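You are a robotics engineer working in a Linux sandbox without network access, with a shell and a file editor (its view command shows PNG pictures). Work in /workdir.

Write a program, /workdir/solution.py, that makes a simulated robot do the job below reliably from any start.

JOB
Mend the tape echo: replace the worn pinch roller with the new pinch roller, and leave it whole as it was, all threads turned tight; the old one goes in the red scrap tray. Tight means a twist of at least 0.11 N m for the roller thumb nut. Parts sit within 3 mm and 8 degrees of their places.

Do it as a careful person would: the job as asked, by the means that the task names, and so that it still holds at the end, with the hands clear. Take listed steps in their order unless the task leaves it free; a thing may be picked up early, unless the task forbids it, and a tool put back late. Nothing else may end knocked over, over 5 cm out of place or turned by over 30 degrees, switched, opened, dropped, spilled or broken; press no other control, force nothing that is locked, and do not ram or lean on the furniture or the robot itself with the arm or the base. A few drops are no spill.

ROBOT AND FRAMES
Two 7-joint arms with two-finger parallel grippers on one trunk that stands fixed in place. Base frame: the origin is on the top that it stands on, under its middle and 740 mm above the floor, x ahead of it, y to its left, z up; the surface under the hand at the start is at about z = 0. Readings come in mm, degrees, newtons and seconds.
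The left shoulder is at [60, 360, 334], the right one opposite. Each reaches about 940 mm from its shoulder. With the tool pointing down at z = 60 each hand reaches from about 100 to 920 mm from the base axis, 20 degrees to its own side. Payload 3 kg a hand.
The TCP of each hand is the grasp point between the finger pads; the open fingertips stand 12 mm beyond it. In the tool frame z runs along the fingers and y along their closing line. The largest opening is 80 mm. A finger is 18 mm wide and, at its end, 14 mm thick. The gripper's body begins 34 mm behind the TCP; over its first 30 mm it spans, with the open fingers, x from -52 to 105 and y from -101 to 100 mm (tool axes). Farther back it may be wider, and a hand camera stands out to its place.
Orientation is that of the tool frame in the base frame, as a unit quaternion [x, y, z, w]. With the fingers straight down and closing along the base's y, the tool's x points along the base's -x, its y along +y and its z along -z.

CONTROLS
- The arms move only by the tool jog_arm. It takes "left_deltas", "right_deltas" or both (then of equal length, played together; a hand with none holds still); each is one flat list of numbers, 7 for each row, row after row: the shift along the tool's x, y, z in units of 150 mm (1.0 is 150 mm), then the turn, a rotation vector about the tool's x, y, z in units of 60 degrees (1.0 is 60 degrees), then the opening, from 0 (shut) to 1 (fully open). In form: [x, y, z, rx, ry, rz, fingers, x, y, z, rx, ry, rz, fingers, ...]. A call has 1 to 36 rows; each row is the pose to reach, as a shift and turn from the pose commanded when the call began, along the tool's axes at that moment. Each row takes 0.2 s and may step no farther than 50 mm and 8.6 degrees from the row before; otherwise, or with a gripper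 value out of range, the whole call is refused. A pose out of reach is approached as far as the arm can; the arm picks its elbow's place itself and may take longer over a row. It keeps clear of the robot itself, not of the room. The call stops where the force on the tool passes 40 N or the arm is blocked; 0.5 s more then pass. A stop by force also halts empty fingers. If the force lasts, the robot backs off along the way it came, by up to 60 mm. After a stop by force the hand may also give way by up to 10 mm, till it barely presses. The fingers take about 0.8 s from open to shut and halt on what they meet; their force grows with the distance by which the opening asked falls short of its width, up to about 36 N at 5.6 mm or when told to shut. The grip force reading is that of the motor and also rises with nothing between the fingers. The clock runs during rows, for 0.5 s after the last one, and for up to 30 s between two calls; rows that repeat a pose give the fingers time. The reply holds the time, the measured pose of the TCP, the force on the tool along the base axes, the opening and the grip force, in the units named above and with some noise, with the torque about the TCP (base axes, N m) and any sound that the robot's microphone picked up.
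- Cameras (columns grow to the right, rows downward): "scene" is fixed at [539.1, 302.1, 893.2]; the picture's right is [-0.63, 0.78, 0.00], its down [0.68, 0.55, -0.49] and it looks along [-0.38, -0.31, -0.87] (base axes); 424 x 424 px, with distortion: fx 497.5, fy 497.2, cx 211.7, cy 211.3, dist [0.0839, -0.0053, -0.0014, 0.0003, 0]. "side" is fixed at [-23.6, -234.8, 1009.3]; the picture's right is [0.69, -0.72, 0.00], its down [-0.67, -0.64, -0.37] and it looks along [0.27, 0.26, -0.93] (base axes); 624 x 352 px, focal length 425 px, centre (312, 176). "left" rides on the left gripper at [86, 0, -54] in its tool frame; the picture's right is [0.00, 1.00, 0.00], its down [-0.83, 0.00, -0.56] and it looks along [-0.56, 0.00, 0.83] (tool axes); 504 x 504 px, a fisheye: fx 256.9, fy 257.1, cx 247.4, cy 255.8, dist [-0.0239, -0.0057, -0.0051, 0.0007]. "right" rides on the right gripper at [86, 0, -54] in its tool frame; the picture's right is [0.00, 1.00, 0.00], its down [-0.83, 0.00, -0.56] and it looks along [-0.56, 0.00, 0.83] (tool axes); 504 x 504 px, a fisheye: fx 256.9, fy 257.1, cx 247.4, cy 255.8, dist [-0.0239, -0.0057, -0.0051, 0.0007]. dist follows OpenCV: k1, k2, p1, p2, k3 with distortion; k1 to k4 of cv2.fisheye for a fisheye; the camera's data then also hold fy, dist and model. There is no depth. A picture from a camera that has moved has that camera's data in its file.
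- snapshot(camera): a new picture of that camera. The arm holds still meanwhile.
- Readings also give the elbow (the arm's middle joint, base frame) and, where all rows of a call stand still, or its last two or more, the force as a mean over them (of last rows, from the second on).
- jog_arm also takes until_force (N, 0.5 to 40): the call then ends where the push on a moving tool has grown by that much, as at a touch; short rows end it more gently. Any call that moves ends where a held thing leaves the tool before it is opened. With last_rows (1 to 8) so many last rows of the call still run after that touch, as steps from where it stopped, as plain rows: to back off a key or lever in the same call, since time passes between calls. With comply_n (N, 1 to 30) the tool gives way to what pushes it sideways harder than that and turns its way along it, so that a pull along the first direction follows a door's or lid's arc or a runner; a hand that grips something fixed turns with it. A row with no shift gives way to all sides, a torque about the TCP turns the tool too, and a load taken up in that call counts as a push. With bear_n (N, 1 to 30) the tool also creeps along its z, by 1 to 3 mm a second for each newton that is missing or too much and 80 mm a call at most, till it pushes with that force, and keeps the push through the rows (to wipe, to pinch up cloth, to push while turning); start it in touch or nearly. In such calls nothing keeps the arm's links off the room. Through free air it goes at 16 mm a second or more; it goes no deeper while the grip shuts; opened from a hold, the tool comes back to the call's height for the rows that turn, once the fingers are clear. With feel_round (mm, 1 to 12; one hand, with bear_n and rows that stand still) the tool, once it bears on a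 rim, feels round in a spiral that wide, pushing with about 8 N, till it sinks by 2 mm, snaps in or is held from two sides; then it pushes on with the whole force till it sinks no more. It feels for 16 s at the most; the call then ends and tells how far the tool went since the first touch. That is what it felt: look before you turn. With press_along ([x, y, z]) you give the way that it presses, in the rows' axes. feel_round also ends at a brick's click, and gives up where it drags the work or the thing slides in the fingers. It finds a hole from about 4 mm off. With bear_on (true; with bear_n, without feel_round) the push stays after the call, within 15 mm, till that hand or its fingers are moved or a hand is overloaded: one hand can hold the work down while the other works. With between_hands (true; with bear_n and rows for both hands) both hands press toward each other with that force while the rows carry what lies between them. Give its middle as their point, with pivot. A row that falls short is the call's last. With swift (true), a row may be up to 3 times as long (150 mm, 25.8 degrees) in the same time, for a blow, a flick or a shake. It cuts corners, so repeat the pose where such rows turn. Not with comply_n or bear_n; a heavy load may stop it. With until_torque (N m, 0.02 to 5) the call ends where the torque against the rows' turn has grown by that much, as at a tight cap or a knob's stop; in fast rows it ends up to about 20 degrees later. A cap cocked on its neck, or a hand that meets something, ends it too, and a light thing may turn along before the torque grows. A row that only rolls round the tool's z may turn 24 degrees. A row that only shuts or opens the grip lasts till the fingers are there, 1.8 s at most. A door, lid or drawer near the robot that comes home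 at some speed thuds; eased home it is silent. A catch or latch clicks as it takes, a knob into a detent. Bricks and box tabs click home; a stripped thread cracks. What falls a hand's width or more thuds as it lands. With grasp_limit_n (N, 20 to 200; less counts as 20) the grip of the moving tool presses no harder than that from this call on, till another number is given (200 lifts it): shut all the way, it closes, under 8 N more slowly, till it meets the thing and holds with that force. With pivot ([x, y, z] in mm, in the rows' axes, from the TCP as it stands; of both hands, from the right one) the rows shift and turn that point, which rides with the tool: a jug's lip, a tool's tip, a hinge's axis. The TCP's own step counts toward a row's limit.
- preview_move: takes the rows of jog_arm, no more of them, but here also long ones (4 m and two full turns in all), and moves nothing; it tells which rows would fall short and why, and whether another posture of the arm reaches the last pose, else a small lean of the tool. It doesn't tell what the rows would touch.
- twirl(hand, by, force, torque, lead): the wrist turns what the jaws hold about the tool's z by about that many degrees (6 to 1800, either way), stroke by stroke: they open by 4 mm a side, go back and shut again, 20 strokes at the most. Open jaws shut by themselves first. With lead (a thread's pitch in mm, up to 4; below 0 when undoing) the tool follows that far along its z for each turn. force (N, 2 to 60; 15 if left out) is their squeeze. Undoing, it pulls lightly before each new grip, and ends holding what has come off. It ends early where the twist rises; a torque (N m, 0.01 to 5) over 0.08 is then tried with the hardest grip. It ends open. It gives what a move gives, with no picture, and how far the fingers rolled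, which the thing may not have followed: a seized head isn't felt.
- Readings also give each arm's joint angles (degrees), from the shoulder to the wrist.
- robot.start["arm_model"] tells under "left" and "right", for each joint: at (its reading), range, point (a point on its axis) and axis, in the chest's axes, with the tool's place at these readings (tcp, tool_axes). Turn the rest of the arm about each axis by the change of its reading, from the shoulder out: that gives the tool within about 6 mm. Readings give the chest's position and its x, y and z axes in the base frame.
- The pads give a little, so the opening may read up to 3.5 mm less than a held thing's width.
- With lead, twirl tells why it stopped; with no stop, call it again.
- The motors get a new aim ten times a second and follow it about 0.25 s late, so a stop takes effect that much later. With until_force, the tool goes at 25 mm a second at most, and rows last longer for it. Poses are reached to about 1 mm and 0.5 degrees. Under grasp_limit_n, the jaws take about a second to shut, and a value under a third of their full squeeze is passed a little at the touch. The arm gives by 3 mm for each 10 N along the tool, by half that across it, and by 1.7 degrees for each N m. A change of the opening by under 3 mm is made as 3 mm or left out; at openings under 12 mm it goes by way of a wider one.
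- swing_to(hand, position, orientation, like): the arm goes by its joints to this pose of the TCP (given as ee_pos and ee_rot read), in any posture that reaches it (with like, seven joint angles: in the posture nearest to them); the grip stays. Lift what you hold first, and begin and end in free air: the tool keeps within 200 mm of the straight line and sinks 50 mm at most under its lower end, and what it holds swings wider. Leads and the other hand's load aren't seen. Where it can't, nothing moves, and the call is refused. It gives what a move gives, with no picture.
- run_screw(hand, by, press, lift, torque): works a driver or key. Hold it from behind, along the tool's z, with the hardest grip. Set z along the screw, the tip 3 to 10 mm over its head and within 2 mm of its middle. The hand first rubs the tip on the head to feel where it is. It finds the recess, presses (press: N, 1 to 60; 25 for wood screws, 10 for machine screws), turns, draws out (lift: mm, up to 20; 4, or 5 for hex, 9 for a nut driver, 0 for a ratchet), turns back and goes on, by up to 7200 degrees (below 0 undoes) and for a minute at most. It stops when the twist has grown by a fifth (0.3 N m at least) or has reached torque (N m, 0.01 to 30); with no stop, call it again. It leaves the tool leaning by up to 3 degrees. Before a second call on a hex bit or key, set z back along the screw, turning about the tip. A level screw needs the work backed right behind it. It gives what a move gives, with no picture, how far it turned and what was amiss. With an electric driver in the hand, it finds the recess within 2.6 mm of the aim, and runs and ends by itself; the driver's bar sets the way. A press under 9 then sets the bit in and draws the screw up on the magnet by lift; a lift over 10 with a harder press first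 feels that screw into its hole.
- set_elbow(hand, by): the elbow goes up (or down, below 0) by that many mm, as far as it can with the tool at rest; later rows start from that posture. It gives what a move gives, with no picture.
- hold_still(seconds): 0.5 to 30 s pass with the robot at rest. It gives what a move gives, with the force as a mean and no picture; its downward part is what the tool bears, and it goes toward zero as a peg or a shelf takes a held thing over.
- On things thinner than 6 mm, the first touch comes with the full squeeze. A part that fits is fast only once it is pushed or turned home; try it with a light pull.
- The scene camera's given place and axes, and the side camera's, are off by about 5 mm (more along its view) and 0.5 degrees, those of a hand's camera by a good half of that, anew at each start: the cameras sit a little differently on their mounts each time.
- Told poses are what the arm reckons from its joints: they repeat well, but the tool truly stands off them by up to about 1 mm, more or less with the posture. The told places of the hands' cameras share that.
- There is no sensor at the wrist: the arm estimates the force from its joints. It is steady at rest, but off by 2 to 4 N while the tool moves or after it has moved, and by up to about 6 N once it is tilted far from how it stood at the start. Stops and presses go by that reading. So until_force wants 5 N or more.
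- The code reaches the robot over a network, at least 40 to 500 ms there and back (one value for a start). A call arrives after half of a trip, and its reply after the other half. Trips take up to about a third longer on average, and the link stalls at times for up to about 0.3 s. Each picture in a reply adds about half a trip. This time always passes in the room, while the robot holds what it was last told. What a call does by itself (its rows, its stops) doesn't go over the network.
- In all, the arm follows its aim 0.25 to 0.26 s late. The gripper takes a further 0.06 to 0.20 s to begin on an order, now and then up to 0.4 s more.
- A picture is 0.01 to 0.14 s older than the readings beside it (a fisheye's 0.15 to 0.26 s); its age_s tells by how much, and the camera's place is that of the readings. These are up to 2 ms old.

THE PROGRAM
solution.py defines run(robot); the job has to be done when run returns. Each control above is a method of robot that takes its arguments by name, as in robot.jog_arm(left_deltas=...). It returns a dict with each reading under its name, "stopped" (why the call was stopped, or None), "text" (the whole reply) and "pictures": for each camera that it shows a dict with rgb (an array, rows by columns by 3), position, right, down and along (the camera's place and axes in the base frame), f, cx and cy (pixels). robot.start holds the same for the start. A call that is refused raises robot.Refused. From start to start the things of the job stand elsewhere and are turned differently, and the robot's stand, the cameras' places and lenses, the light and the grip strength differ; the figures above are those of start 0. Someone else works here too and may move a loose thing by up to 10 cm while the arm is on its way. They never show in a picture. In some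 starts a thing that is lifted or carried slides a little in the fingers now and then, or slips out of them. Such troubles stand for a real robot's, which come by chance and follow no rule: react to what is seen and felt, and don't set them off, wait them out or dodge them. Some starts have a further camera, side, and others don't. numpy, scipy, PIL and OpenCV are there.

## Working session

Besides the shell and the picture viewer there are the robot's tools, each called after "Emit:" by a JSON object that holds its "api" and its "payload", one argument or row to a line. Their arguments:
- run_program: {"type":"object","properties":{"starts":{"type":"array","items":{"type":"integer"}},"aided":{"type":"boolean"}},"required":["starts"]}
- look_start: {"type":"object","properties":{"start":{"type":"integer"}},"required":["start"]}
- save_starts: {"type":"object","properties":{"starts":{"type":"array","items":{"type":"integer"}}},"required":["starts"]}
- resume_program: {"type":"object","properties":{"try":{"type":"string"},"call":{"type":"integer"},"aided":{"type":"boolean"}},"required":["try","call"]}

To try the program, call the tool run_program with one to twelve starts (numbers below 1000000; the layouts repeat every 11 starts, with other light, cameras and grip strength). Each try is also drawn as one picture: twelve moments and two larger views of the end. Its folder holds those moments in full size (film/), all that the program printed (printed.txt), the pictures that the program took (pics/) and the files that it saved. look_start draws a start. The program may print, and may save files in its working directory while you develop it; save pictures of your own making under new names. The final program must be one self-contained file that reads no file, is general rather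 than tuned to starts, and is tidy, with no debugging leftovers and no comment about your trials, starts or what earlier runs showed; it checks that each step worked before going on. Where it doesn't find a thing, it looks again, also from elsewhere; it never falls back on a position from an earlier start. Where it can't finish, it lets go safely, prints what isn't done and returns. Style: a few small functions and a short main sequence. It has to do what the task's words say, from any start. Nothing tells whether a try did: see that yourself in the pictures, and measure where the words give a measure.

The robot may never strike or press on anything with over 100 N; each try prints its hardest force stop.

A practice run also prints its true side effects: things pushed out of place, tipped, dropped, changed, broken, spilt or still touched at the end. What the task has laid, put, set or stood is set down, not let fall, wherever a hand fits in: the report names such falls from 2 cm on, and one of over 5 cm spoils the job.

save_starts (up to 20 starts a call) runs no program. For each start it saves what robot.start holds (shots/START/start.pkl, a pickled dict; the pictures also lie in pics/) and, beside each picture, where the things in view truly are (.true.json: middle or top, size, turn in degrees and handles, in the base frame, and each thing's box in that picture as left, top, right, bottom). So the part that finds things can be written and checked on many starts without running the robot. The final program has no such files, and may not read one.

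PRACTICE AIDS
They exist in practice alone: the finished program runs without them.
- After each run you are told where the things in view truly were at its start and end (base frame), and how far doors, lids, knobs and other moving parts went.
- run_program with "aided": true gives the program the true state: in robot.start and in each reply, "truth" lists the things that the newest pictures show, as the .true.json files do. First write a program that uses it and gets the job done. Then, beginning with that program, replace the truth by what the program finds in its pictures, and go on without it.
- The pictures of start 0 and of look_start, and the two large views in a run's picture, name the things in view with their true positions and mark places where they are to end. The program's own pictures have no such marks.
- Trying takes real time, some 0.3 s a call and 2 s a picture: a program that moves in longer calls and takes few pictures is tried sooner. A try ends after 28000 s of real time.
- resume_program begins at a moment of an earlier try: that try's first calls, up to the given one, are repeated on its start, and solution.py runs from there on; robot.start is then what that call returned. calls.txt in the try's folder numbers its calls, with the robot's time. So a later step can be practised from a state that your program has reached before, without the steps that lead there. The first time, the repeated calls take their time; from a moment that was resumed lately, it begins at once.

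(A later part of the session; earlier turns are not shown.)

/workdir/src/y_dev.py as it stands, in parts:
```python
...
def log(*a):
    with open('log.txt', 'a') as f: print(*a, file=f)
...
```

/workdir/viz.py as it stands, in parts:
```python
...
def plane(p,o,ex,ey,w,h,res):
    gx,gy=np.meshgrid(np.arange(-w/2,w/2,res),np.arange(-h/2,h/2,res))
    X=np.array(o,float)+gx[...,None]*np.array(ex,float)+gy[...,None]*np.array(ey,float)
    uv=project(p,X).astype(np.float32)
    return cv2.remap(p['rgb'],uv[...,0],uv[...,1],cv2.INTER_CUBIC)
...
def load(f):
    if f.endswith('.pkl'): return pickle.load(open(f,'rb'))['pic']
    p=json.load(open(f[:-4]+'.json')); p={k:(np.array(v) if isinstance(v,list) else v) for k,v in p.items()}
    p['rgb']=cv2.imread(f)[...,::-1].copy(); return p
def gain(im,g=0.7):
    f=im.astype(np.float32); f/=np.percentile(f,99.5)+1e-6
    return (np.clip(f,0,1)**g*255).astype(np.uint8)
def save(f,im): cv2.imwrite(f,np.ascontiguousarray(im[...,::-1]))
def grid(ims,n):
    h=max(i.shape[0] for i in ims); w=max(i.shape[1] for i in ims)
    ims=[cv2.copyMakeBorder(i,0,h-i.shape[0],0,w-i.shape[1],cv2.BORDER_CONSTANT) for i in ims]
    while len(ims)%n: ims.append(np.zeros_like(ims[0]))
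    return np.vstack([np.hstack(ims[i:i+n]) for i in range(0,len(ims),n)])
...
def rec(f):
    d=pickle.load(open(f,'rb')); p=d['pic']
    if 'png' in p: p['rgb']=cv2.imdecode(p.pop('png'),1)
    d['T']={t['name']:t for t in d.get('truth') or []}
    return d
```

View /workdir/tmp/a.png

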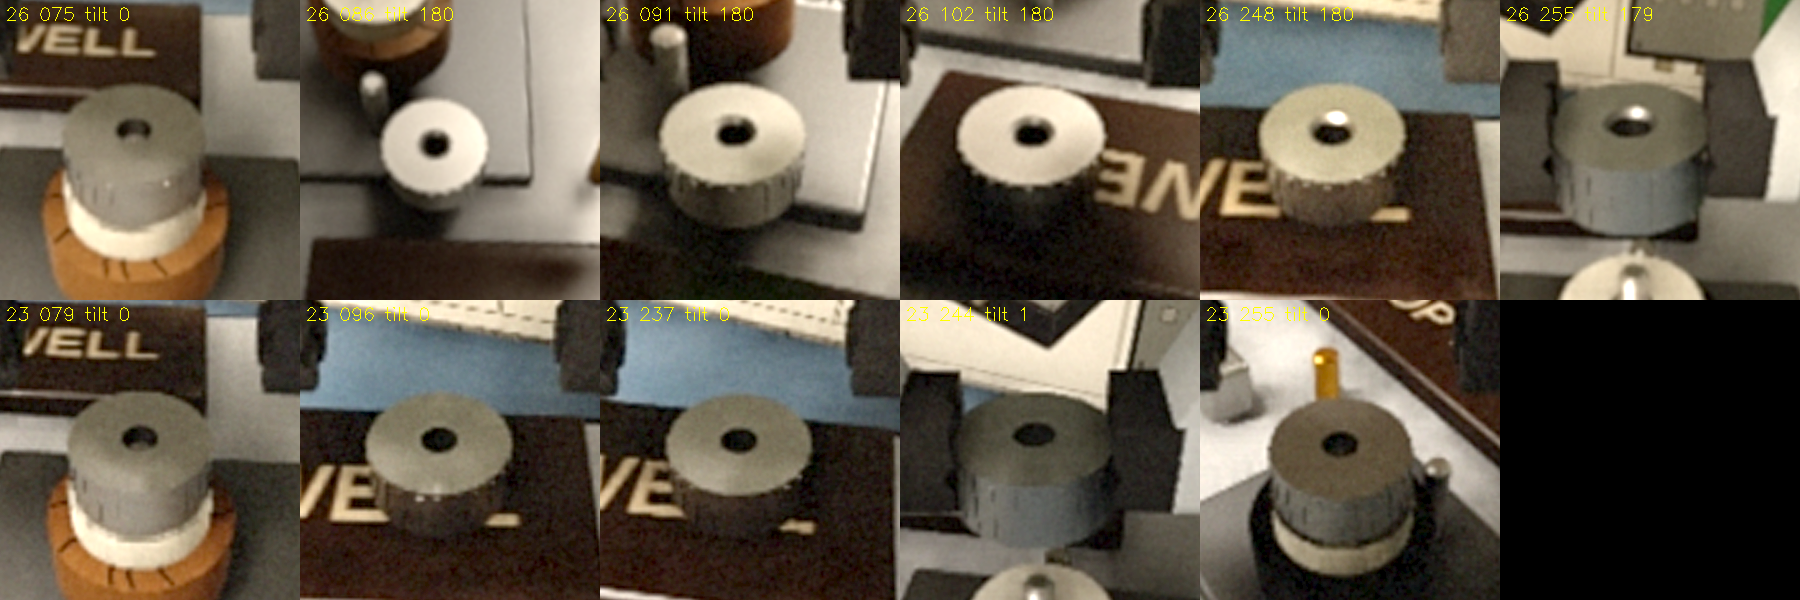

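View /workdir/runs/010_start24/film.png

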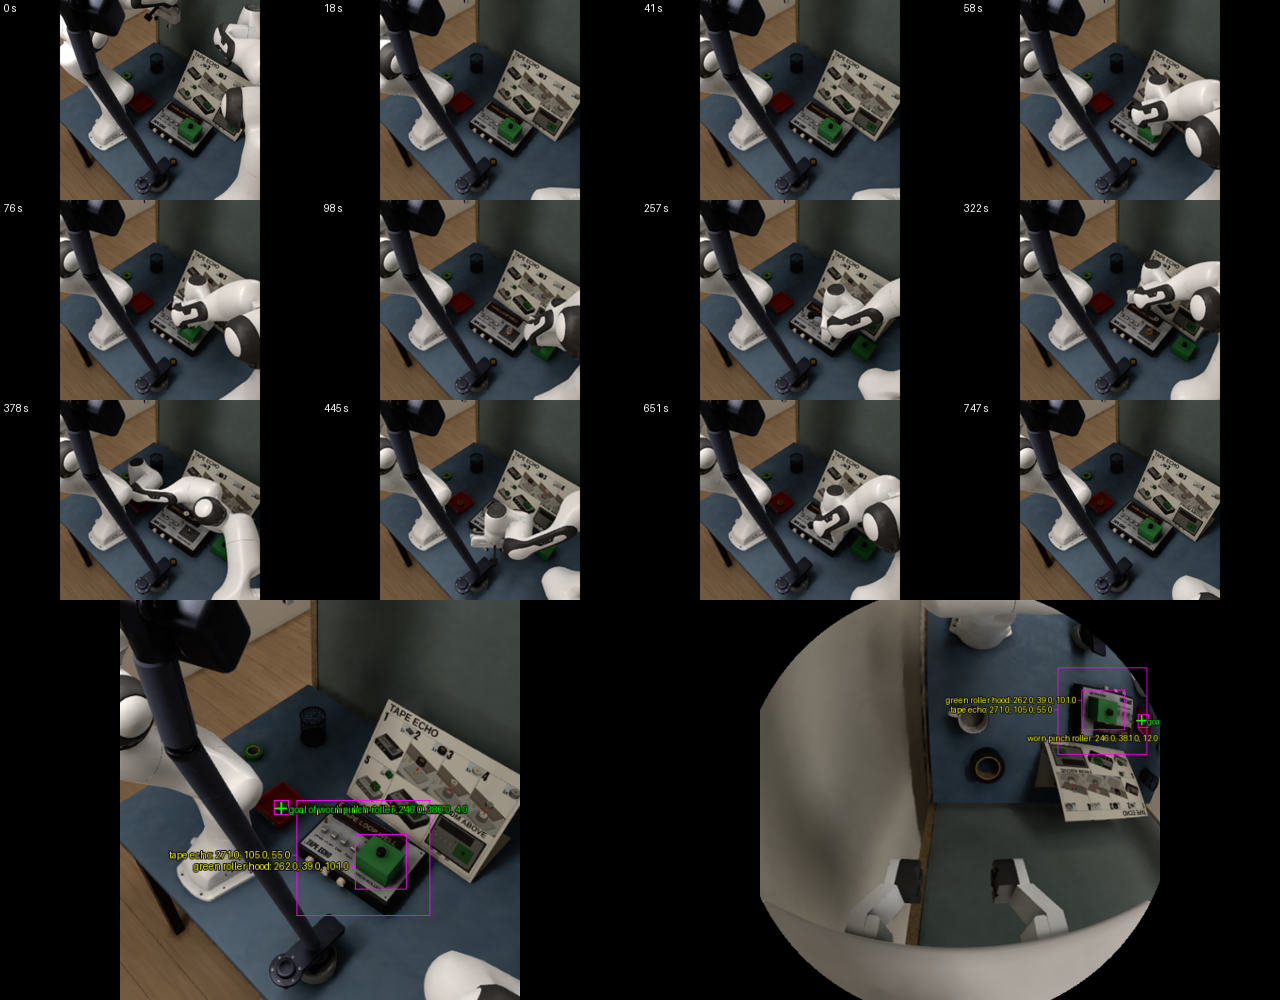

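```bash
cd /workdir; python - <<'E'
import re
for l in open('runs/010_start24/log.txt'):
    m=re.search(r'F \[([^\]]*)\]',l)
    if m and (max(abs(float(v)) for v in m.group(1).split(','))>4.5 or 'stopped' in l): print(l.replace('_run_module_as_main>','').replace('_run_code>','')[:260].rstrip())
E
sed -n '12,34p' runs/010_start24/log.txt | sed 's/_run_module_as_main>//; s/_run_code>//' | cut -c1-200; tail -12 runs/010_start24/log.txt | sed 's/_run_module_as_main>//; s/_run_code>//' | cut -c1-200
```

```text
70 t94 bring>set_down>lower>follow jog_a r {'right_deltas': 7, 'until_force': 6} [ 330.3 -119.7   74.3] y6.0 p-0.2 op 21.2 g 34.9 F [-0.3, 0.3, 0.7] q [ 54   6 -11 162   6  12  32]  stopped in row 7 (right hand): the force on the tool changed by as much as was
71 t95 bring>set_down>lower>follow jog_a r {'right_deltas': 2, 'until_force': 6} [ 330.2 -119.8   74.2] y6.0 p-0.2 op 21.2 g 35.1 F [0.0, 1.3, 1.2] q [ 54   6 -11 162   6  12  32]  stopped in row 2 (right hand): the force on the tool changed by as much as was
93 t304 bring>set_down>lower>follow jog_a r {'right_deltas': 7, 'until_force': 6} [341.5  62.   86.1] y5.7 p0.1 op 23.5 g 35.2 F [2.5, -1.4, 0.9] q [ 28  22  26 135 -21  26  65]  stopped in row 7 (right hand): the force on the tool changed by as much as was as
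94 t305 bring>set_down>lower>follow jog_a r {'right_deltas': 2, 'until_force': 6} [341.3  62.4  86.1] y6.2 p0.1 op 23.5 g 34.9 F [0.8, -0.1, -0.5] q [ 28  22  26 135 -21  27  65]  stopped in row 2 (right hand): the force on the tool changed by as much as was a
112 t326 bring>set_down>lower>follow jog_a r {'right_deltas': 7, 'until_force': 6} [335.  122.6  85.7] y42.2 p0.0 op 25.3 g 35.1 F [4.3, -1.2, -1.3] q [ 30  28  29 125 -26  32  36]  stopped in row 7 (right hand): the force on the tool changed by as much as was
113 t327 bring>set_down>lower>follow jog_a r {'right_deltas': 2, 'until_force': 6} [334.8 122.4  85.7] y42.2 p0.0 op 25.3 g 35.1 F [4.5, -0.5, -2.4] q [ 30  28  29 125 -26  32  36]  stopped in row 2 (right hand): the force on the tool changed by as much as was
129 t348 bring>set_down>lower>follow jog_a r {'right_deltas': 7, 'until_force': 6} [327.1 191.4  86.3] y35.9 p-0.1 op 36.8 g 34.4 F [2.0, -1.8, -0.9] q [ 36  36  29 112 -27  39  46]  stopped in row 7 (right hand): the force on the tool changed by as much as wa
130 t349 bring>set_down>lower>follow jog_a r {'right_deltas': 2, 'until_force': 6} [327.1 191.3  86.2] y35.9 p-0.1 op 36.8 g 34.9 F [2.7, -1.5, -1.5] q [ 36  36  29 112 -27  39  46]  stopped in row 2 (right hand): the force on the tool changed by as much as wa
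157 t375 bring>set_down>lower>follow jog_a r {'right_deltas': 7, 'until_force': 6} [245.8 380.6  17.4] y42.1 p0.0 op 36.7 g 35.1 F [0.9, 1.0, 0.0] q [ 47  80  54  59 -60  66  55]  stopped in row 7 (right hand): the force on the tool changed by as much as was a
158 t376 bring>set_down>lower>follow jog_a r {'right_deltas': 2, 'until_force': 6} [245.7 380.3  17.3] y42.1 p0.0 op 36.7 g 34.5 F [1.1, 0.6, -0.9] q [ 47  79  54  59 -60  66  55]  stopped in row 2 (right hand): the force on the tool changed by as much as was
183 t399 next_leg>make_way_for>rest>follow jog_a r {'right_deltas': 2} [ 303.9 -173.6  532.2] y12.9 p0.2 op 50.8 g 0.1 F [1.9, -0.1, -2.1] q [-66  66 146 124 -34 113  70]  stopped in row 2 (right hand): the arm was blocked (upper arm on something outside); the
184 t402 next_leg>make_way_for>rest>follow jog_a r {'right_deltas': 3} [ 308.7 -176.9  535. ] y12.1 p0.2 op 50.8 g 0.1 F [0.8, -0.3, -1.5] q [-66  66 145 123 -35 114  70]  stopped in row 2 (right hand): the arm was blocked (upper arm on something outside); the
185 t404 next_leg>make_way_for>rest>follow jog_a r {'right_deltas': 4} [ 312.1 -181.5  539.1] y11.4 p0.3 op 50.8 g 0.1 F [1.3, -1.2, -0.1] q [-67  65 146 123 -35 114  70]  stopped in row 2 (right hand): the arm was blocked (upper arm on something outside); the
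186 t406 next_leg>make_way_for>rest>follow jog_a r {'right_deltas': 6} [ 313.1 -198.   542.6] y11.0 p0.3 op 50.8 g 0.0 F [1.5, -0.4, -0.3] q [-68  67 147 123 -35 116  69]  stopped in row 2 (right hand): the arm was blocked (upper arm on something outside); the
187 t408 next_leg>make_way_for>rest>follow jog_a r {'right_deltas': 6} [ 312.7 -186.5  542.4] y11.1 p0.3 op 50.8 g 0.0 F [0.4, -0.3, -1.3] q [-68  65 146 122 -34 115  70]  stopped in row 2 (right hand): the arm was blocked (upper arm on something outside); the
196 t424 bring>take>lower>follow jog_a l {'left_deltas': 7, 'until_force': 12} [115.6   7.8  35.4] y-6.3 p-30.1 op 51.0 g 0.0 F [-0.6, 0.3, 0.2] q [ 26  23  43 153  24  27  39]  stopped in row 5 (left hand): the force on the tool changed by as much as was aske
197 t425 bring>take>lower>follow jog_a l {'left_deltas': 4, 'until_force': 12} [114.8   7.6  33. ] y-6.1 p-29.3 op 51.0 g 0.0 F [-1.9, 0.1, 3.3] q [ 27  24  42 153  24  25  39]  stopped in row 3 (left hand): the force on the tool changed by as much as was aske
229 t476 bring>slide_on jog_a r {'right_deltas': 5, 'bear_n': 8, 'feel_round': 4} [256.4  38.9  89.4] y30.4 p-0.1 op 37.0 g 35.0 F [0.1, -0.9, -1.8] q [-15  43  71 142 -67  45  78] {'the right tool went since the first touch': [0.2, 0.6, -0.1]} stopped in row
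249 t503 bring>slide_on jog_a r {'right_deltas': 5, 'bear_n': 8, 'feel_round': 4} [255.8  37.5 104.6] y18.2 p0.1 op 25.3 g 35.1 F [0.8, 0.4, -0.1] q [-17  38  73 143 -61  42  88] {'the right tool went since the first touch': [0.2, -1.1, 0.1]} stopped in row 5
270 t529 bring>slide_on jog_a r {'right_deltas': 5, 'bear_n': 8, 'feel_round': 4} [255.8  38.1 123.7] y11.8 p-0.1 op 23.4 g 35.0 F [2.7, 1.5, -1.5] q [-19  34  77 144 -55  42  90] {'the right tool went since the first touch': [0.0, 0.0, 0.0]} stopped in row 5
292 t733 bring>slide_on jog_a r {'right_deltas': 5, 'bear_n': 8, 'feel_round': 4} [261.5  38.6 135.9] y5.8 p0.0 op 21.2 g 34.9 F [0.2, -2.8, 1.8] q [ 23   6  39 148  -7  28  63] {'the right tool went since the first touch': [-0.4, -0.6, -1.5], 'heard': 'snap'}
6 t6 survey>rest>follow jog_a l {'left_deltas': 2} [377.8 431.4 543.8] y0.1 p0.0 op 80.0 g 0.1 F [0.6, 0.0, -0.2] q [ -8 -39  -3 124  -2  96 -11]  
7 t7 survey>rest>follow jog_a l {'left_deltas': 2} [329.5 430.4 599.3] y-0.0 p0.2 op 80.0 g 0.0 F [0.5, 0.9, 0.0] q [ -9 -43  -3 117  -2 106 -12]  
8 t8 survey>rest>follow jog_a l {'left_deltas': 1} [330.5 429.5 600. ] y-0.0 p-0.1 op 80.0 g 0.0 F [0.3, 0.7, -0.2] q [ -9 -43  -3 117  -2 106 -11]  
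9 t9 survey>rest>follow jog_a r {'right_deltas': 1} [559.4  41.  429.8] y-0.0 p-0.0 op 80.0 g 0.1 F [1.9, -1.8, -1.2] q [ 55  16 -20  85   5  81  36]  
10 t10 survey>rest>follow jog_a r {'right_deltas': 1} [559.4  41.  429.8] y-0.0 p-0.0 op 80.0 g 0.1 F [2.0, -1.8, -1.3] q [ 55  16 -20  85   5  81  36]  
11 t11 survey>rest>follow jog_a r {'right_deltas': 2} [526.9 -26.  453.9] y-0.0 p-0.0 op 80.0 g 0.0 F [1.8, 1.1, 0.0] q [ 55   2 -20  98   1  80  35]  
12 t12 survey>rest>follow jog_a r {'right_deltas': 2} [494.  -93.5 478.8] y0.0 p0.1 op 80.0 g 0.0 F [2.6, -0.9, -3.6] q [ 54 -10 -20 108  -4  82  34]  
13 t13 survey>rest>follow jog_a r {'right_deltas': 2} [ 460.9 -160.7  502.7] y0.0 p0.1 op 80.0 g 0.1 F [2.3, -1.5, 0.5] q [ 54 -22 -22 115  -8  86  34]  
14 t14 survey>rest>follow jog_a r {'right_deltas': 2} [ 428.2 -228.4  527.7] y-0.0 p-0.0 op 80.0 g 0.1 F [1.1, -1.1, -1.4] q [ 51 -32 -22 118 -12  92  32]  
15 t16 survey>rest>follow jog_a r {'right_deltas': 2} [ 395.5 -294.6  551.6] y-0.0 p-0.0 op 80.0 g 0.0 F [0.8, -0.2, -0.3] q [ 48 -41 -23 120 -15  98  28]  
16 t17 survey>rest>follow jog_a r {'right_deltas': 2} [ 362.8 -362.2  576.9] y-0.0 p-0.0 op 80.0 g 0.1 F [1.0, 1.5, -1.5] q [ 45 -48 -24 118 -18 106  24]  
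17 t18 survey>rest>follow jog_a r {'right_deltas': 2} [ 331.  -429.4  600.5] y0.0 p-0.1 op 80.0 g 0.0 F [3.0, -1.5, -1.3] q [ 43 -53 -25 115 -22 114  18]  
18 t20 survey>rest>follow jog_a r {'right_deltas': 1} [ 329.7 -430.3  600.4] y0.0 p-0.1 op 80.0 g 0.0 F [3.1, -1.9, -1.1] q [ 43 -53 -25 115 -22 114  18]  
19 t22 survey>follow jog_a l {'left_deltas': 6} [391.6 299.9 399.6] y-0.2 p-20.1 op 80.0 g 0.1 F [-0.4, 1.1, 0.8] q [ -4 -27  11 133   6  94   4]  
      T red scrap tray [246.0, 380.0, 18.0] yaw -91.0 tilt 0 [0.0, 35.0]
20 snap left survey 
21 t25 survey>follow jog_a l {'left_deltas': 7} [392.3   0.7 399.6] y-0.1 p-20.0 op 80.0 g 0.0 F [0.9, 0.6, -0.1] q [  8  -4  33 111  15  88  38]  
22 snap left survey 
23 t27 survey>rest>follow jog_a l {'left_deltas': 1} [392.3   0.7 399.6] y-0.1 p-20.0 op 80.0 g 0.2 F [0.9, 0.4, 0.1] q [  8  -4  33 111  15  88  38]  
24 t28 survey>rest>follow jog_a l {'left_deltas': 1} [392.3   0.7 399.6] y-0.1 p-20.0 op 80.0 g 0.1 F [0.9, 0.4, 0.1] q [  8  -4  33 111  15  88  38]  
25 t29 survey>rest>follow jog_a l {'left_deltas': 2} [381.4  71.7 433.7] y-0.0 p-16.7 op 80.0 g 0.1 F [0.4, -0.7, 0.6] q [  6 -17  27 118  16  92  30]  
26 t30 survey>rest>follow jog_a l {'left_deltas': 2} [371.2 143.6 467. ] y-0.0 p-13.4 op 80.0 g 0.0 F [0.2, 0.0, 0.3] q [  3 -27  22 122  15  96  22]  
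27 t32 survey>rest>follow jog_a l {'left_deltas': 2} [360.4 214.9 500.5] y-0.2 p-9.9 op 80.0 g 0.1 F [-0.2, 0.8, -0.7] q [  1 -35  15 124  11  99  14]  
294 t736 bring>let_go>follow jog_a r {'right_deltas': 3} [260.7  38.7 165.5] y5.8 p0.0 op 36.2 g 0.1 F [0.5, -0.6, -1.4] q [ 23   0  41 148   0  33  57]  
295 snap right bring>find ('find', 'hood', array([262. ,  38.6,  62. ,   6. ]), array([256.,  38.,   6.]))
296 t737 rest>follow jog_a r {'right_deltas': 1} [261.6  39.4 170.6] y5.8 p0.1 op 36.2 g 0.1 F [0.4, -0.2, 0.0] q [ 23  -1  40 147   1  34  56]  
297 t738 rest>follow jog_a r {'right_deltas': 4} [261.5  38.9 330. ] y5.8 p0.1 op 36.2 g 0.1 F [1.2, -0.5, -1.0] q [ 26 -21  35 137  14  61  47]  
298 t739 rest>follow jog_a r {'right_deltas': 2} [271.6 -28.  368.9] y5.2 p-0.2 op 36.2 g 0.0 F [0.5, -1.6, -2.4] q [ 27 -32  27 141  15  69  39]  
299 t740 rest>follow jog_a r {'right_deltas': 2} [280.7 -95.1 407.5] y4.2 p0.2 op 36.2 g 0.2 F [1.1, -0.7, -1.8] q [ 26 -42  19 144  13  77  33]  
300 t741 rest>follow jog_a r {'right_deltas': 2} [ 298.9 -155.6  446.1] y3.3 p0.0 op 36.2 g 0.0 F [0.3, -0.3, -0.1] q [ 23 -46  12 142   9  84  28]  
301 t742 rest>follow jog_a r {'right_deltas': 2} [ 327.7 -214.6  484.2] y2.6 p0.0 op 36.2 g 0.0 F [-0.4, -1.2, -1.3] q [ 20 -46   6 136   4  89  21]  
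302 t744 rest>follow jog_a r {'right_deltas': 2} [ 346.4 -286.   523.2] y1.6 p0.1 op 36.2 g 0.1 F [1.9, 0.0, 0.2] q [ 17 -46  -2 130  -1  95  14]  
303 t745 rest>follow jog_a r {'right_deltas': 2} [ 346.7 -363.2  562.6] y0.7 p-0.1 op 36.2 g 0.1 F [0.9, 0.4, -1.3] q [ 14 -45  -8 124  -6 101   7]  
304 t746 rest>follow jog_a r {'right_deltas': 2} [ 329.8 -429.2  600.4] y-0.2 p0.1 op 36.2 g 0.1 F [1.2, -0.2, 0.0] q [ 14 -45 -14 117 -10 108   1]  
305 t747 rest>follow jog_a r {'right_deltas': 1} [ 329.9 -429.   600.2] y-0.1 p0.0 op 36.2 g 0.1 F [1.1, -0.3, -0.1] q [ 14 -45 -14 116 -11 108   1]  
```

```bash
cd /workdir; cat > tmp/v1.py <<'E'
import sys,glob; sys.path.insert(0,'/workdir')
from viz import *
ims=[]
for s in range(22,33):
    fs=sorted(glob.glob(f'runs/010_start{s}/p*.pkl'))[:3]
    row=[]
    for f,y in ((fs[2],-400),(fs[0],400)):
        p=rec(f)['pic']; row.append(plane(p,[300,y,0],[0,1,0],[1,0,0],800,900,2.5))
    im=gain(np.hstack(row)).copy()
    for y in range(-700,800,100): cv2.putText(im,str(y),(int((y+800)/2.5)-12,350),0,0.35,(255,255,0)); cv2.line(im,(int((y+800)/2.5),330),(int((y+800)/2.5),340),(255,255,0))
    for x in range(0,800,100): cv2.putText(im,str(x),(0,int((x+150)/2.5)+4),0,0.35,(255,255,0))
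    cv2.putText(im,str(s%11),(300,20),0,0.7,(255,0,0)); ims.append(im)
save('tmp/a.png',grid(ims,3))
E
python tmp/v1.py
```

```text
(no output)
```

View /workdir/tmp/a.png

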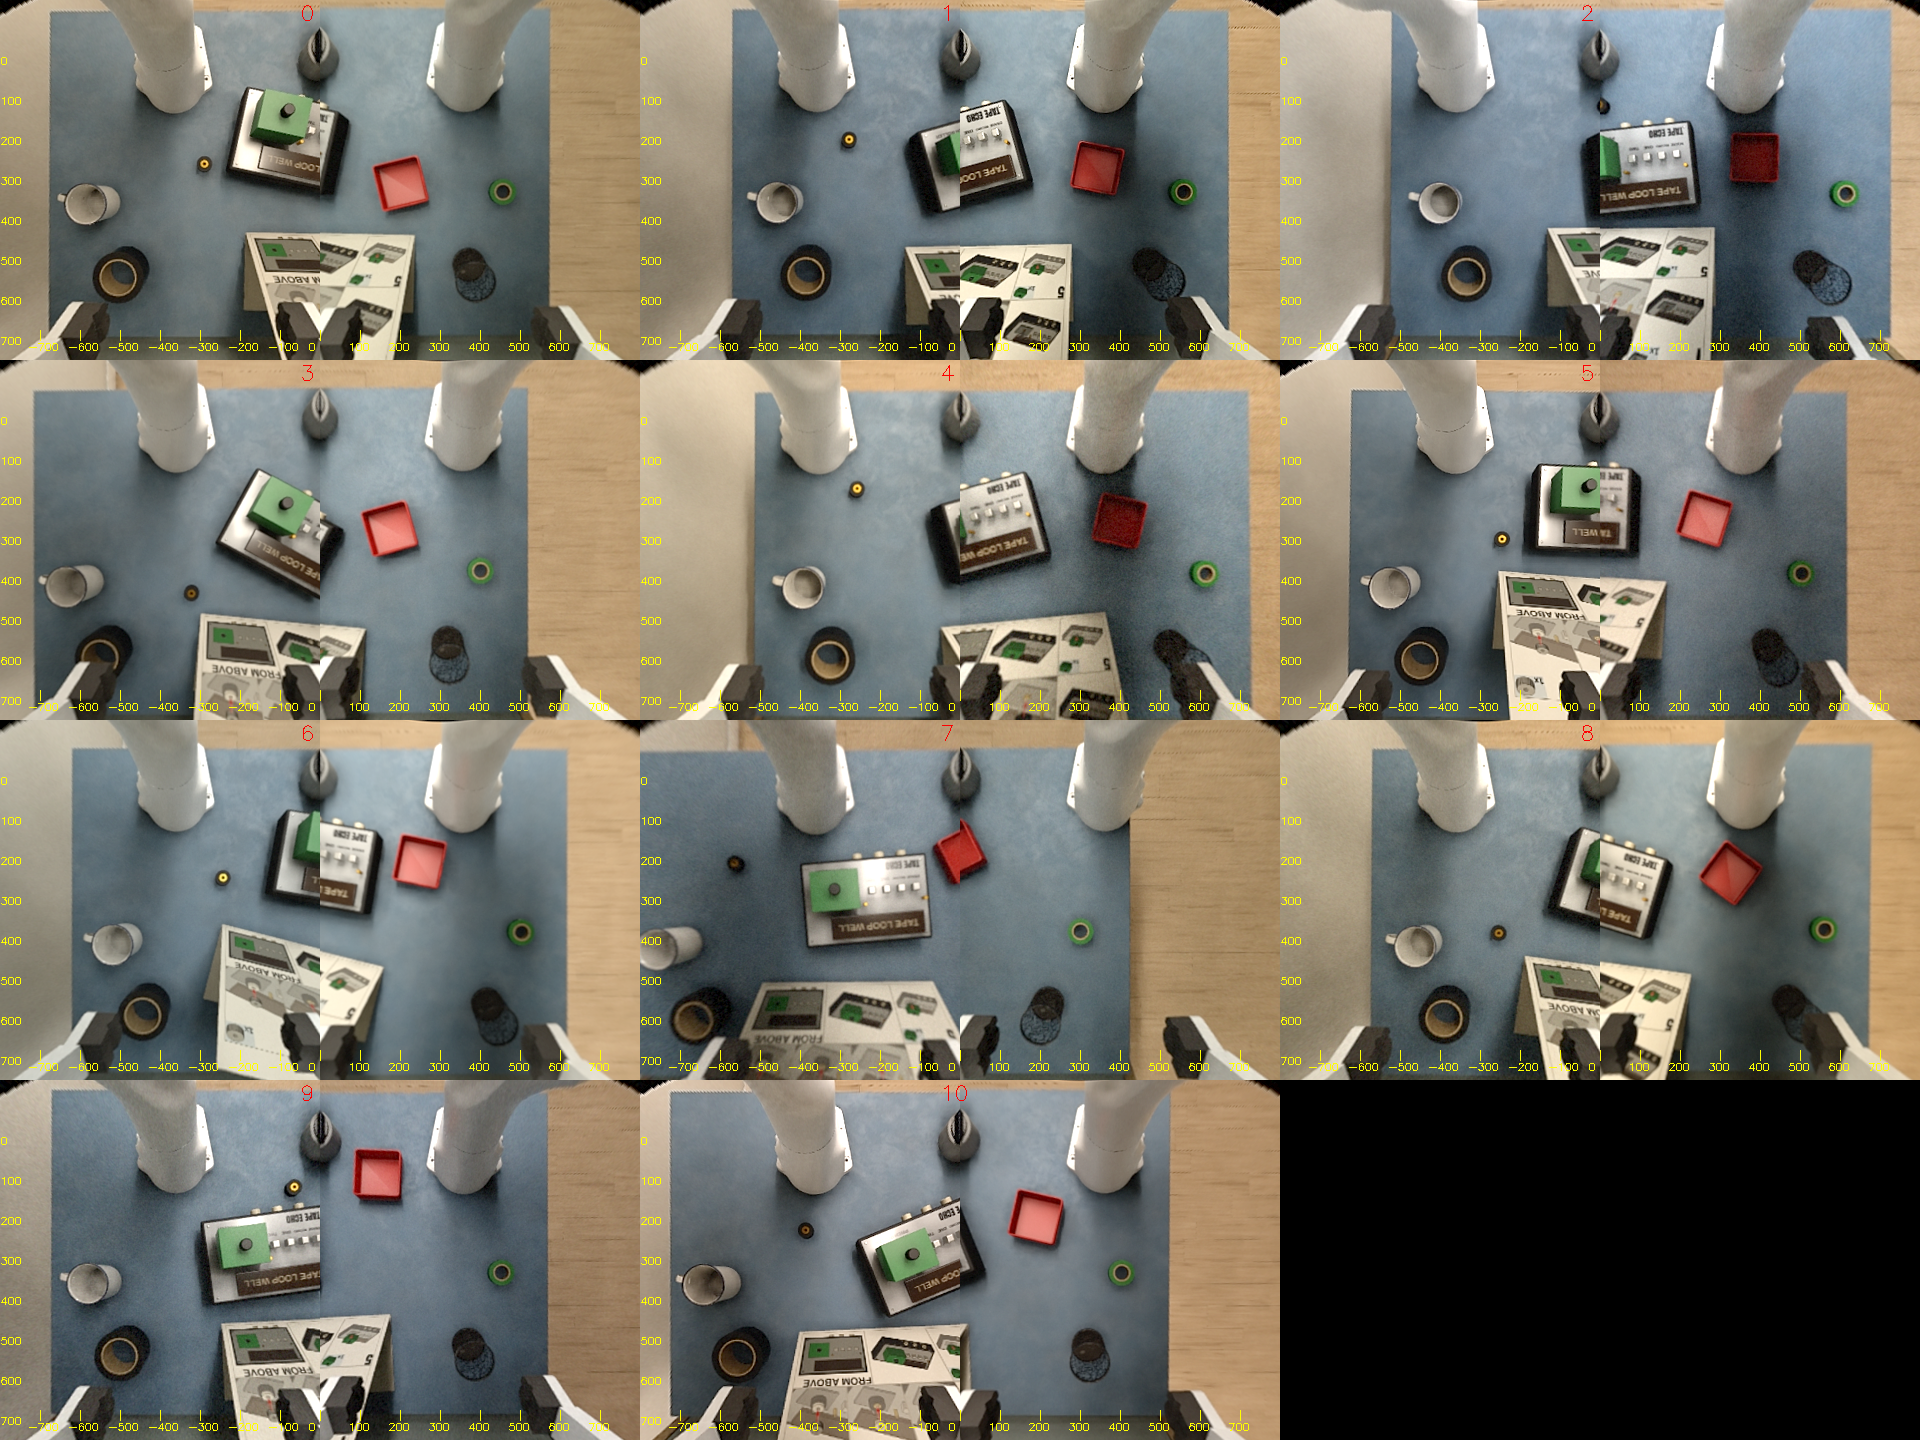

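```bash
cd /workdir; awk '$1>=188 && $1<=222' runs/010_start24/log.txt | sed 's/_run_module_as_main>//; s/_run_code>//; s/op .* q/q/' | cut -c1-210; grep -h "preview.*short" runs/010_start{22,23,25,26,27,28,30,31,32}/log.txt | cut -c1-220 | head -20; python - <<'E'
import pickle
s=pickle.load(open('shots/0/start.pkl','rb'))
for k,v in s['arm_model'].items(): print(k,v['range'],v['axis'][0],v['at'])
E
```

```text
188 preview {'left_deltas': 16} ok
189 t409 bring>take>travel>follow jog_a l {'left_deltas': 1} [330.3 428.8 599.1] y0.0 p0.1 q [ -3 -44  -6 117  -4 106  -8]  
190 t414 bring>take>travel>follow jog_a l {'left_deltas': 22} [137.   28.4 183.2] y-5.4 p-27.6 q [ 20 -18  48 155  43  62  30]  
191 t415 bring>take>travel>follow jog_a l {'left_deltas': 2} [116.4   7.8 145.1] y-5.9 p-29.9 q [ 19  -6  53 154  42  52  32]  
192 t420 take>travel>lower>follow jog_a l {'left_deltas': 20, 'until_force': 12} [116.4   7.7  47.8] y-5.9 p-29.9 q [ 24  20  45 154  27  28  38]  
193 snap left bring>take>find ('find', 'new roller', array([116.,   8.,   0.,   0.]), array([256.,  38.,   6.]))
194 t421 bring>take>settle>follow jog_a l {'left_deltas': 1} [116.4   7.8  47.8] y-5.8 p-29.8 q [ 24  20  45 154  27  28  38]  
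195 t422 bring>take>settle>follow jog_a l {'left_deltas': 1} [115.9   8.4  47.6] y-6.5 p-30.2 q [ 25  20  45 153  26  29  38]  
196 t424 bring>take>lower>follow jog_a l {'left_deltas': 7, 'until_force': 12} [115.6   7.8  35.4] y-6.3 p-30.1 q [ 26  23  43 153  24  27  39]  stopped in row 5 (left hand): the force on the tool changed by as
197 t425 bring>take>lower>follow jog_a l {'left_deltas': 4, 'until_force': 12} [114.8   7.6  33. ] y-6.1 p-29.3 q [ 27  24  42 153  24  25  39]  stopped in row 3 (left hand): the force on the tool changed by as
198 t426 take>let_go>grip>follow jog_a l {'left_deltas': 2} [114.9   7.8  32.9] y-6.3 p-29.2 q [ 27  24  42 153  24  25  39]  
199 t427 bring>take>let_go>follow jog_a l {'left_deltas': 3} [116.4   8.6  61.9] y-6.0 p-29.8 q [ 23  17  47 154  28  31  37]  
200 t429 next_leg>make_way_for>rest>follow jog_a l {'left_deltas': 4} [116.5   8.1 169.5] y-6.0 p-29.7 q [ 20 -12  52 153  44  58  32]  
201 t431 next_leg>make_way_for>rest>follow jog_a l {'left_deltas': 4} [118.5   8.1 330.5] y-5.9 p-29.7 q [ 23 -33  39 143  41  89  37]  
202 t432 next_leg>make_way_for>rest>follow jog_a l {'left_deltas': 2} [155.2  42.6 368.3] y-5.0 p-25.9 q [ 21 -38  32 142  36  94  35]  
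203 t433 next_leg>make_way_for>rest>follow jog_a l {'left_deltas': 2} [206.4  72.5 407.2] y-4.5 p-21.4 q [ 18 -39  27 138  28  97  31]  
204 t434 next_leg>make_way_for>rest>follow jog_a l {'left_deltas': 2} [265.4 123.4 445.9] y-3.2 p-16.8 q [ 14 -39  20 134  20  99  26]  
205 t435 next_leg>make_way_for>rest>follow jog_a l {'left_deltas': 3} [319.3 198.6 484.5] y-2.8 p-13.0 q [ 10 -38  12 129  11 101  18]  
206 t437 next_leg>make_way_for>rest>follow jog_a l {'left_deltas': 3} [348.3 290.1 523. ] y-1.6 p-8.3 q [  7 -40   3 126   3 102   8]  
207 t438 next_leg>make_way_for>rest>follow jog_a l {'left_deltas': 3} [348.  371.2 562. ] y-1.0 p-4.2 q [  5 -42  -4 121  -3 105   0]  
208 t439 next_leg>make_way_for>rest>follow jog_a l {'left_deltas': 2} [330.  429.6 600.2] y-0.1 p-0.0 q [  3 -44  -9 117  -6 107  -5]  
209 t440 next_leg>make_way_for>rest>follow jog_a l {'left_deltas': 1} [329.9 429.5 600.2] y-0.1 p-0.1 q [  3 -44  -9 117  -6 107  -5]  
210 preview {'right_deltas': 12} ok
211 t441 bring>take>travel>follow jog_a r {'right_deltas': 1} [ 312.6 -186.7  542.4] y11.1 p0.6 q [-68  66 146 122 -35 115  70]  
212 t445 bring>take>travel>follow jog_a r {'right_deltas': 18} [115.1   7.4 145. ] y41.9 p0.0 q [-24  42  95 156 -62  50  82]  
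213 t450 take>travel>lower>follow jog_a r {'right_deltas': 21, 'until_force': 12} [115.7   8.5  44.6] y41.9 p0.0 q [ -1  43  65 152 -81  38  94]  
214 snap right bring>take>find ('find', 'new roller', array([116.,   8.,   0.,   0.]), array([256.,  38.,   6.]))
215 t451 bring>take>settle>follow jog_a r {'right_deltas': 1} [115.6   8.6  44.5] y41.9 p0.1 q [ -1  44  66 151 -81  40  94]  
216 t452 bring>take>settle>follow jog_a r {'right_deltas': 1} [115.7   8.6  44.4] y41.9 p0.1 q [ -1  44  66 151 -81  40  94]  
217 t453 bring>take>settle>follow jog_a r {'right_deltas': 1} [116.4   8.   44.5] y41.9 p0.1 q [ -1  44  66 151 -81  40  94]  
218 t455 bring>take>lower>follow jog_a r {'right_deltas': 7, 'until_force': 12} [116.3   7.4  13.2] y41.9 p0.0 q [  4  47  59 149 -88  39  98]  
219 t457 bring>take>grip>follow jog_a r {'right_deltas': 2} [116.4   7.4  13.5] y41.9 p-0.3 q [  4  47  59 149 -87  39  97]  
220 t459 bring>slide_on>travel>follow jog_a r {'right_deltas': 9} [116.5   7.1 145.2] y41.9 p-0.3 q [-24  42  95 156 -61  49  81]  
221 t461 bring>slide_on>travel>follow jog_a r {'right_deltas': 6} [255.6  38.7 145.2] y30.4 p-0.1 q [-25  43  85 143 -60  51  75]  
222 t462 slide_on>travel>lower>follow jog_a r {'right_deltas': 1, 'until_force': 12} [255.5  38.5 143.9] y29.9 p0.0 q [-25  43  84 143 -60  51  75]  
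138 preview {'right_deltas': 8} right hand would fall short: row 7 (row 7: the arm would meet the other arm; short by 20.0 mm and 0.0 degrees; another posture of the arm reaches the last pose)
168 preview {'left_deltas': 20} left hand would fall short: row 12 (row 12: the arm would meet the robot's body; short by 45.0 mm and 0.0 degrees; another posture of the arm reaches the last pose)
169 preview {'left_deltas': 20} left hand would fall short: row 11, 12, 13 (row 11: the arm would meet the robot's body; short by 9.0 mm and 0.0 degrees; another posture of the arm reaches the last pose)
141 preview {'right_deltas': 15} right hand would fall short: row 15 (row 15: the arm would meet the robot's body; short by 103.0 mm and 0.0 degrees; no clear posture reaches the last pose from here; it does with the too
142 preview {'right_deltas': 15} right hand would fall short: row 15 (row 15: the arm would meet the robot's body; short by 103.0 mm and 0.0 degrees; no clear posture reaches the last pose from here; it does with the too
143 preview {'right_deltas': 15} right hand would fall short: row 15 (row 15: the arm would meet the robot's body; short by 103.0 mm and 0.0 degrees; no clear posture reaches the last pose from here; it does with the too
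166 preview {'left_deltas': 18} left hand would fall short: row 12, 13, 14 (row 12: the arm would meet the other arm; short by 49.0 mm and 8.0 degrees; another posture of the arm reaches the last pose)
167 preview {'left_deltas': 18} left hand would fall short: row 12, 13, 14 (row 12: the arm would meet the other arm; short by 49.0 mm and 9.0 degrees; another posture of the arm reaches the last pose)
254 preview {'left_deltas': 8} left hand would fall short: row 4 (row 4: the arm would meet the robot's body; short by 32.0 mm and 0.0 degrees; another posture of the arm reaches the last pose)
255 preview {'left_deltas': 9} left hand would fall short: row 5 (row 5: the arm would meet the robot's body; short by 34.0 mm and 0.0 degrees; another posture of the arm reaches the last pose)
left [[-164.0, 164.0], [-99.0, 99.0], [-164.0, 164.0], [6.0, 174.0], [-164.0, 164.0], [-33.0, 179.0], [-209.0, 119.0]] [0.0, 0.0, -1.0] [35.51, 3.66, 8.06, 101.81, -0.54, 74.59, 43.7]
right [[-164.0, 164.0], [-99.0, 99.0], [-164.0, 164.0], [6.0, 174.0], [-164.0, 164.0], [-33.0, 179.0], [-209.0, 119.0]] [0.0, 0.0, 1.0] [-9.01, -50.69, -1.24, 154.95, -1.02, 75.77, -9.54]
```

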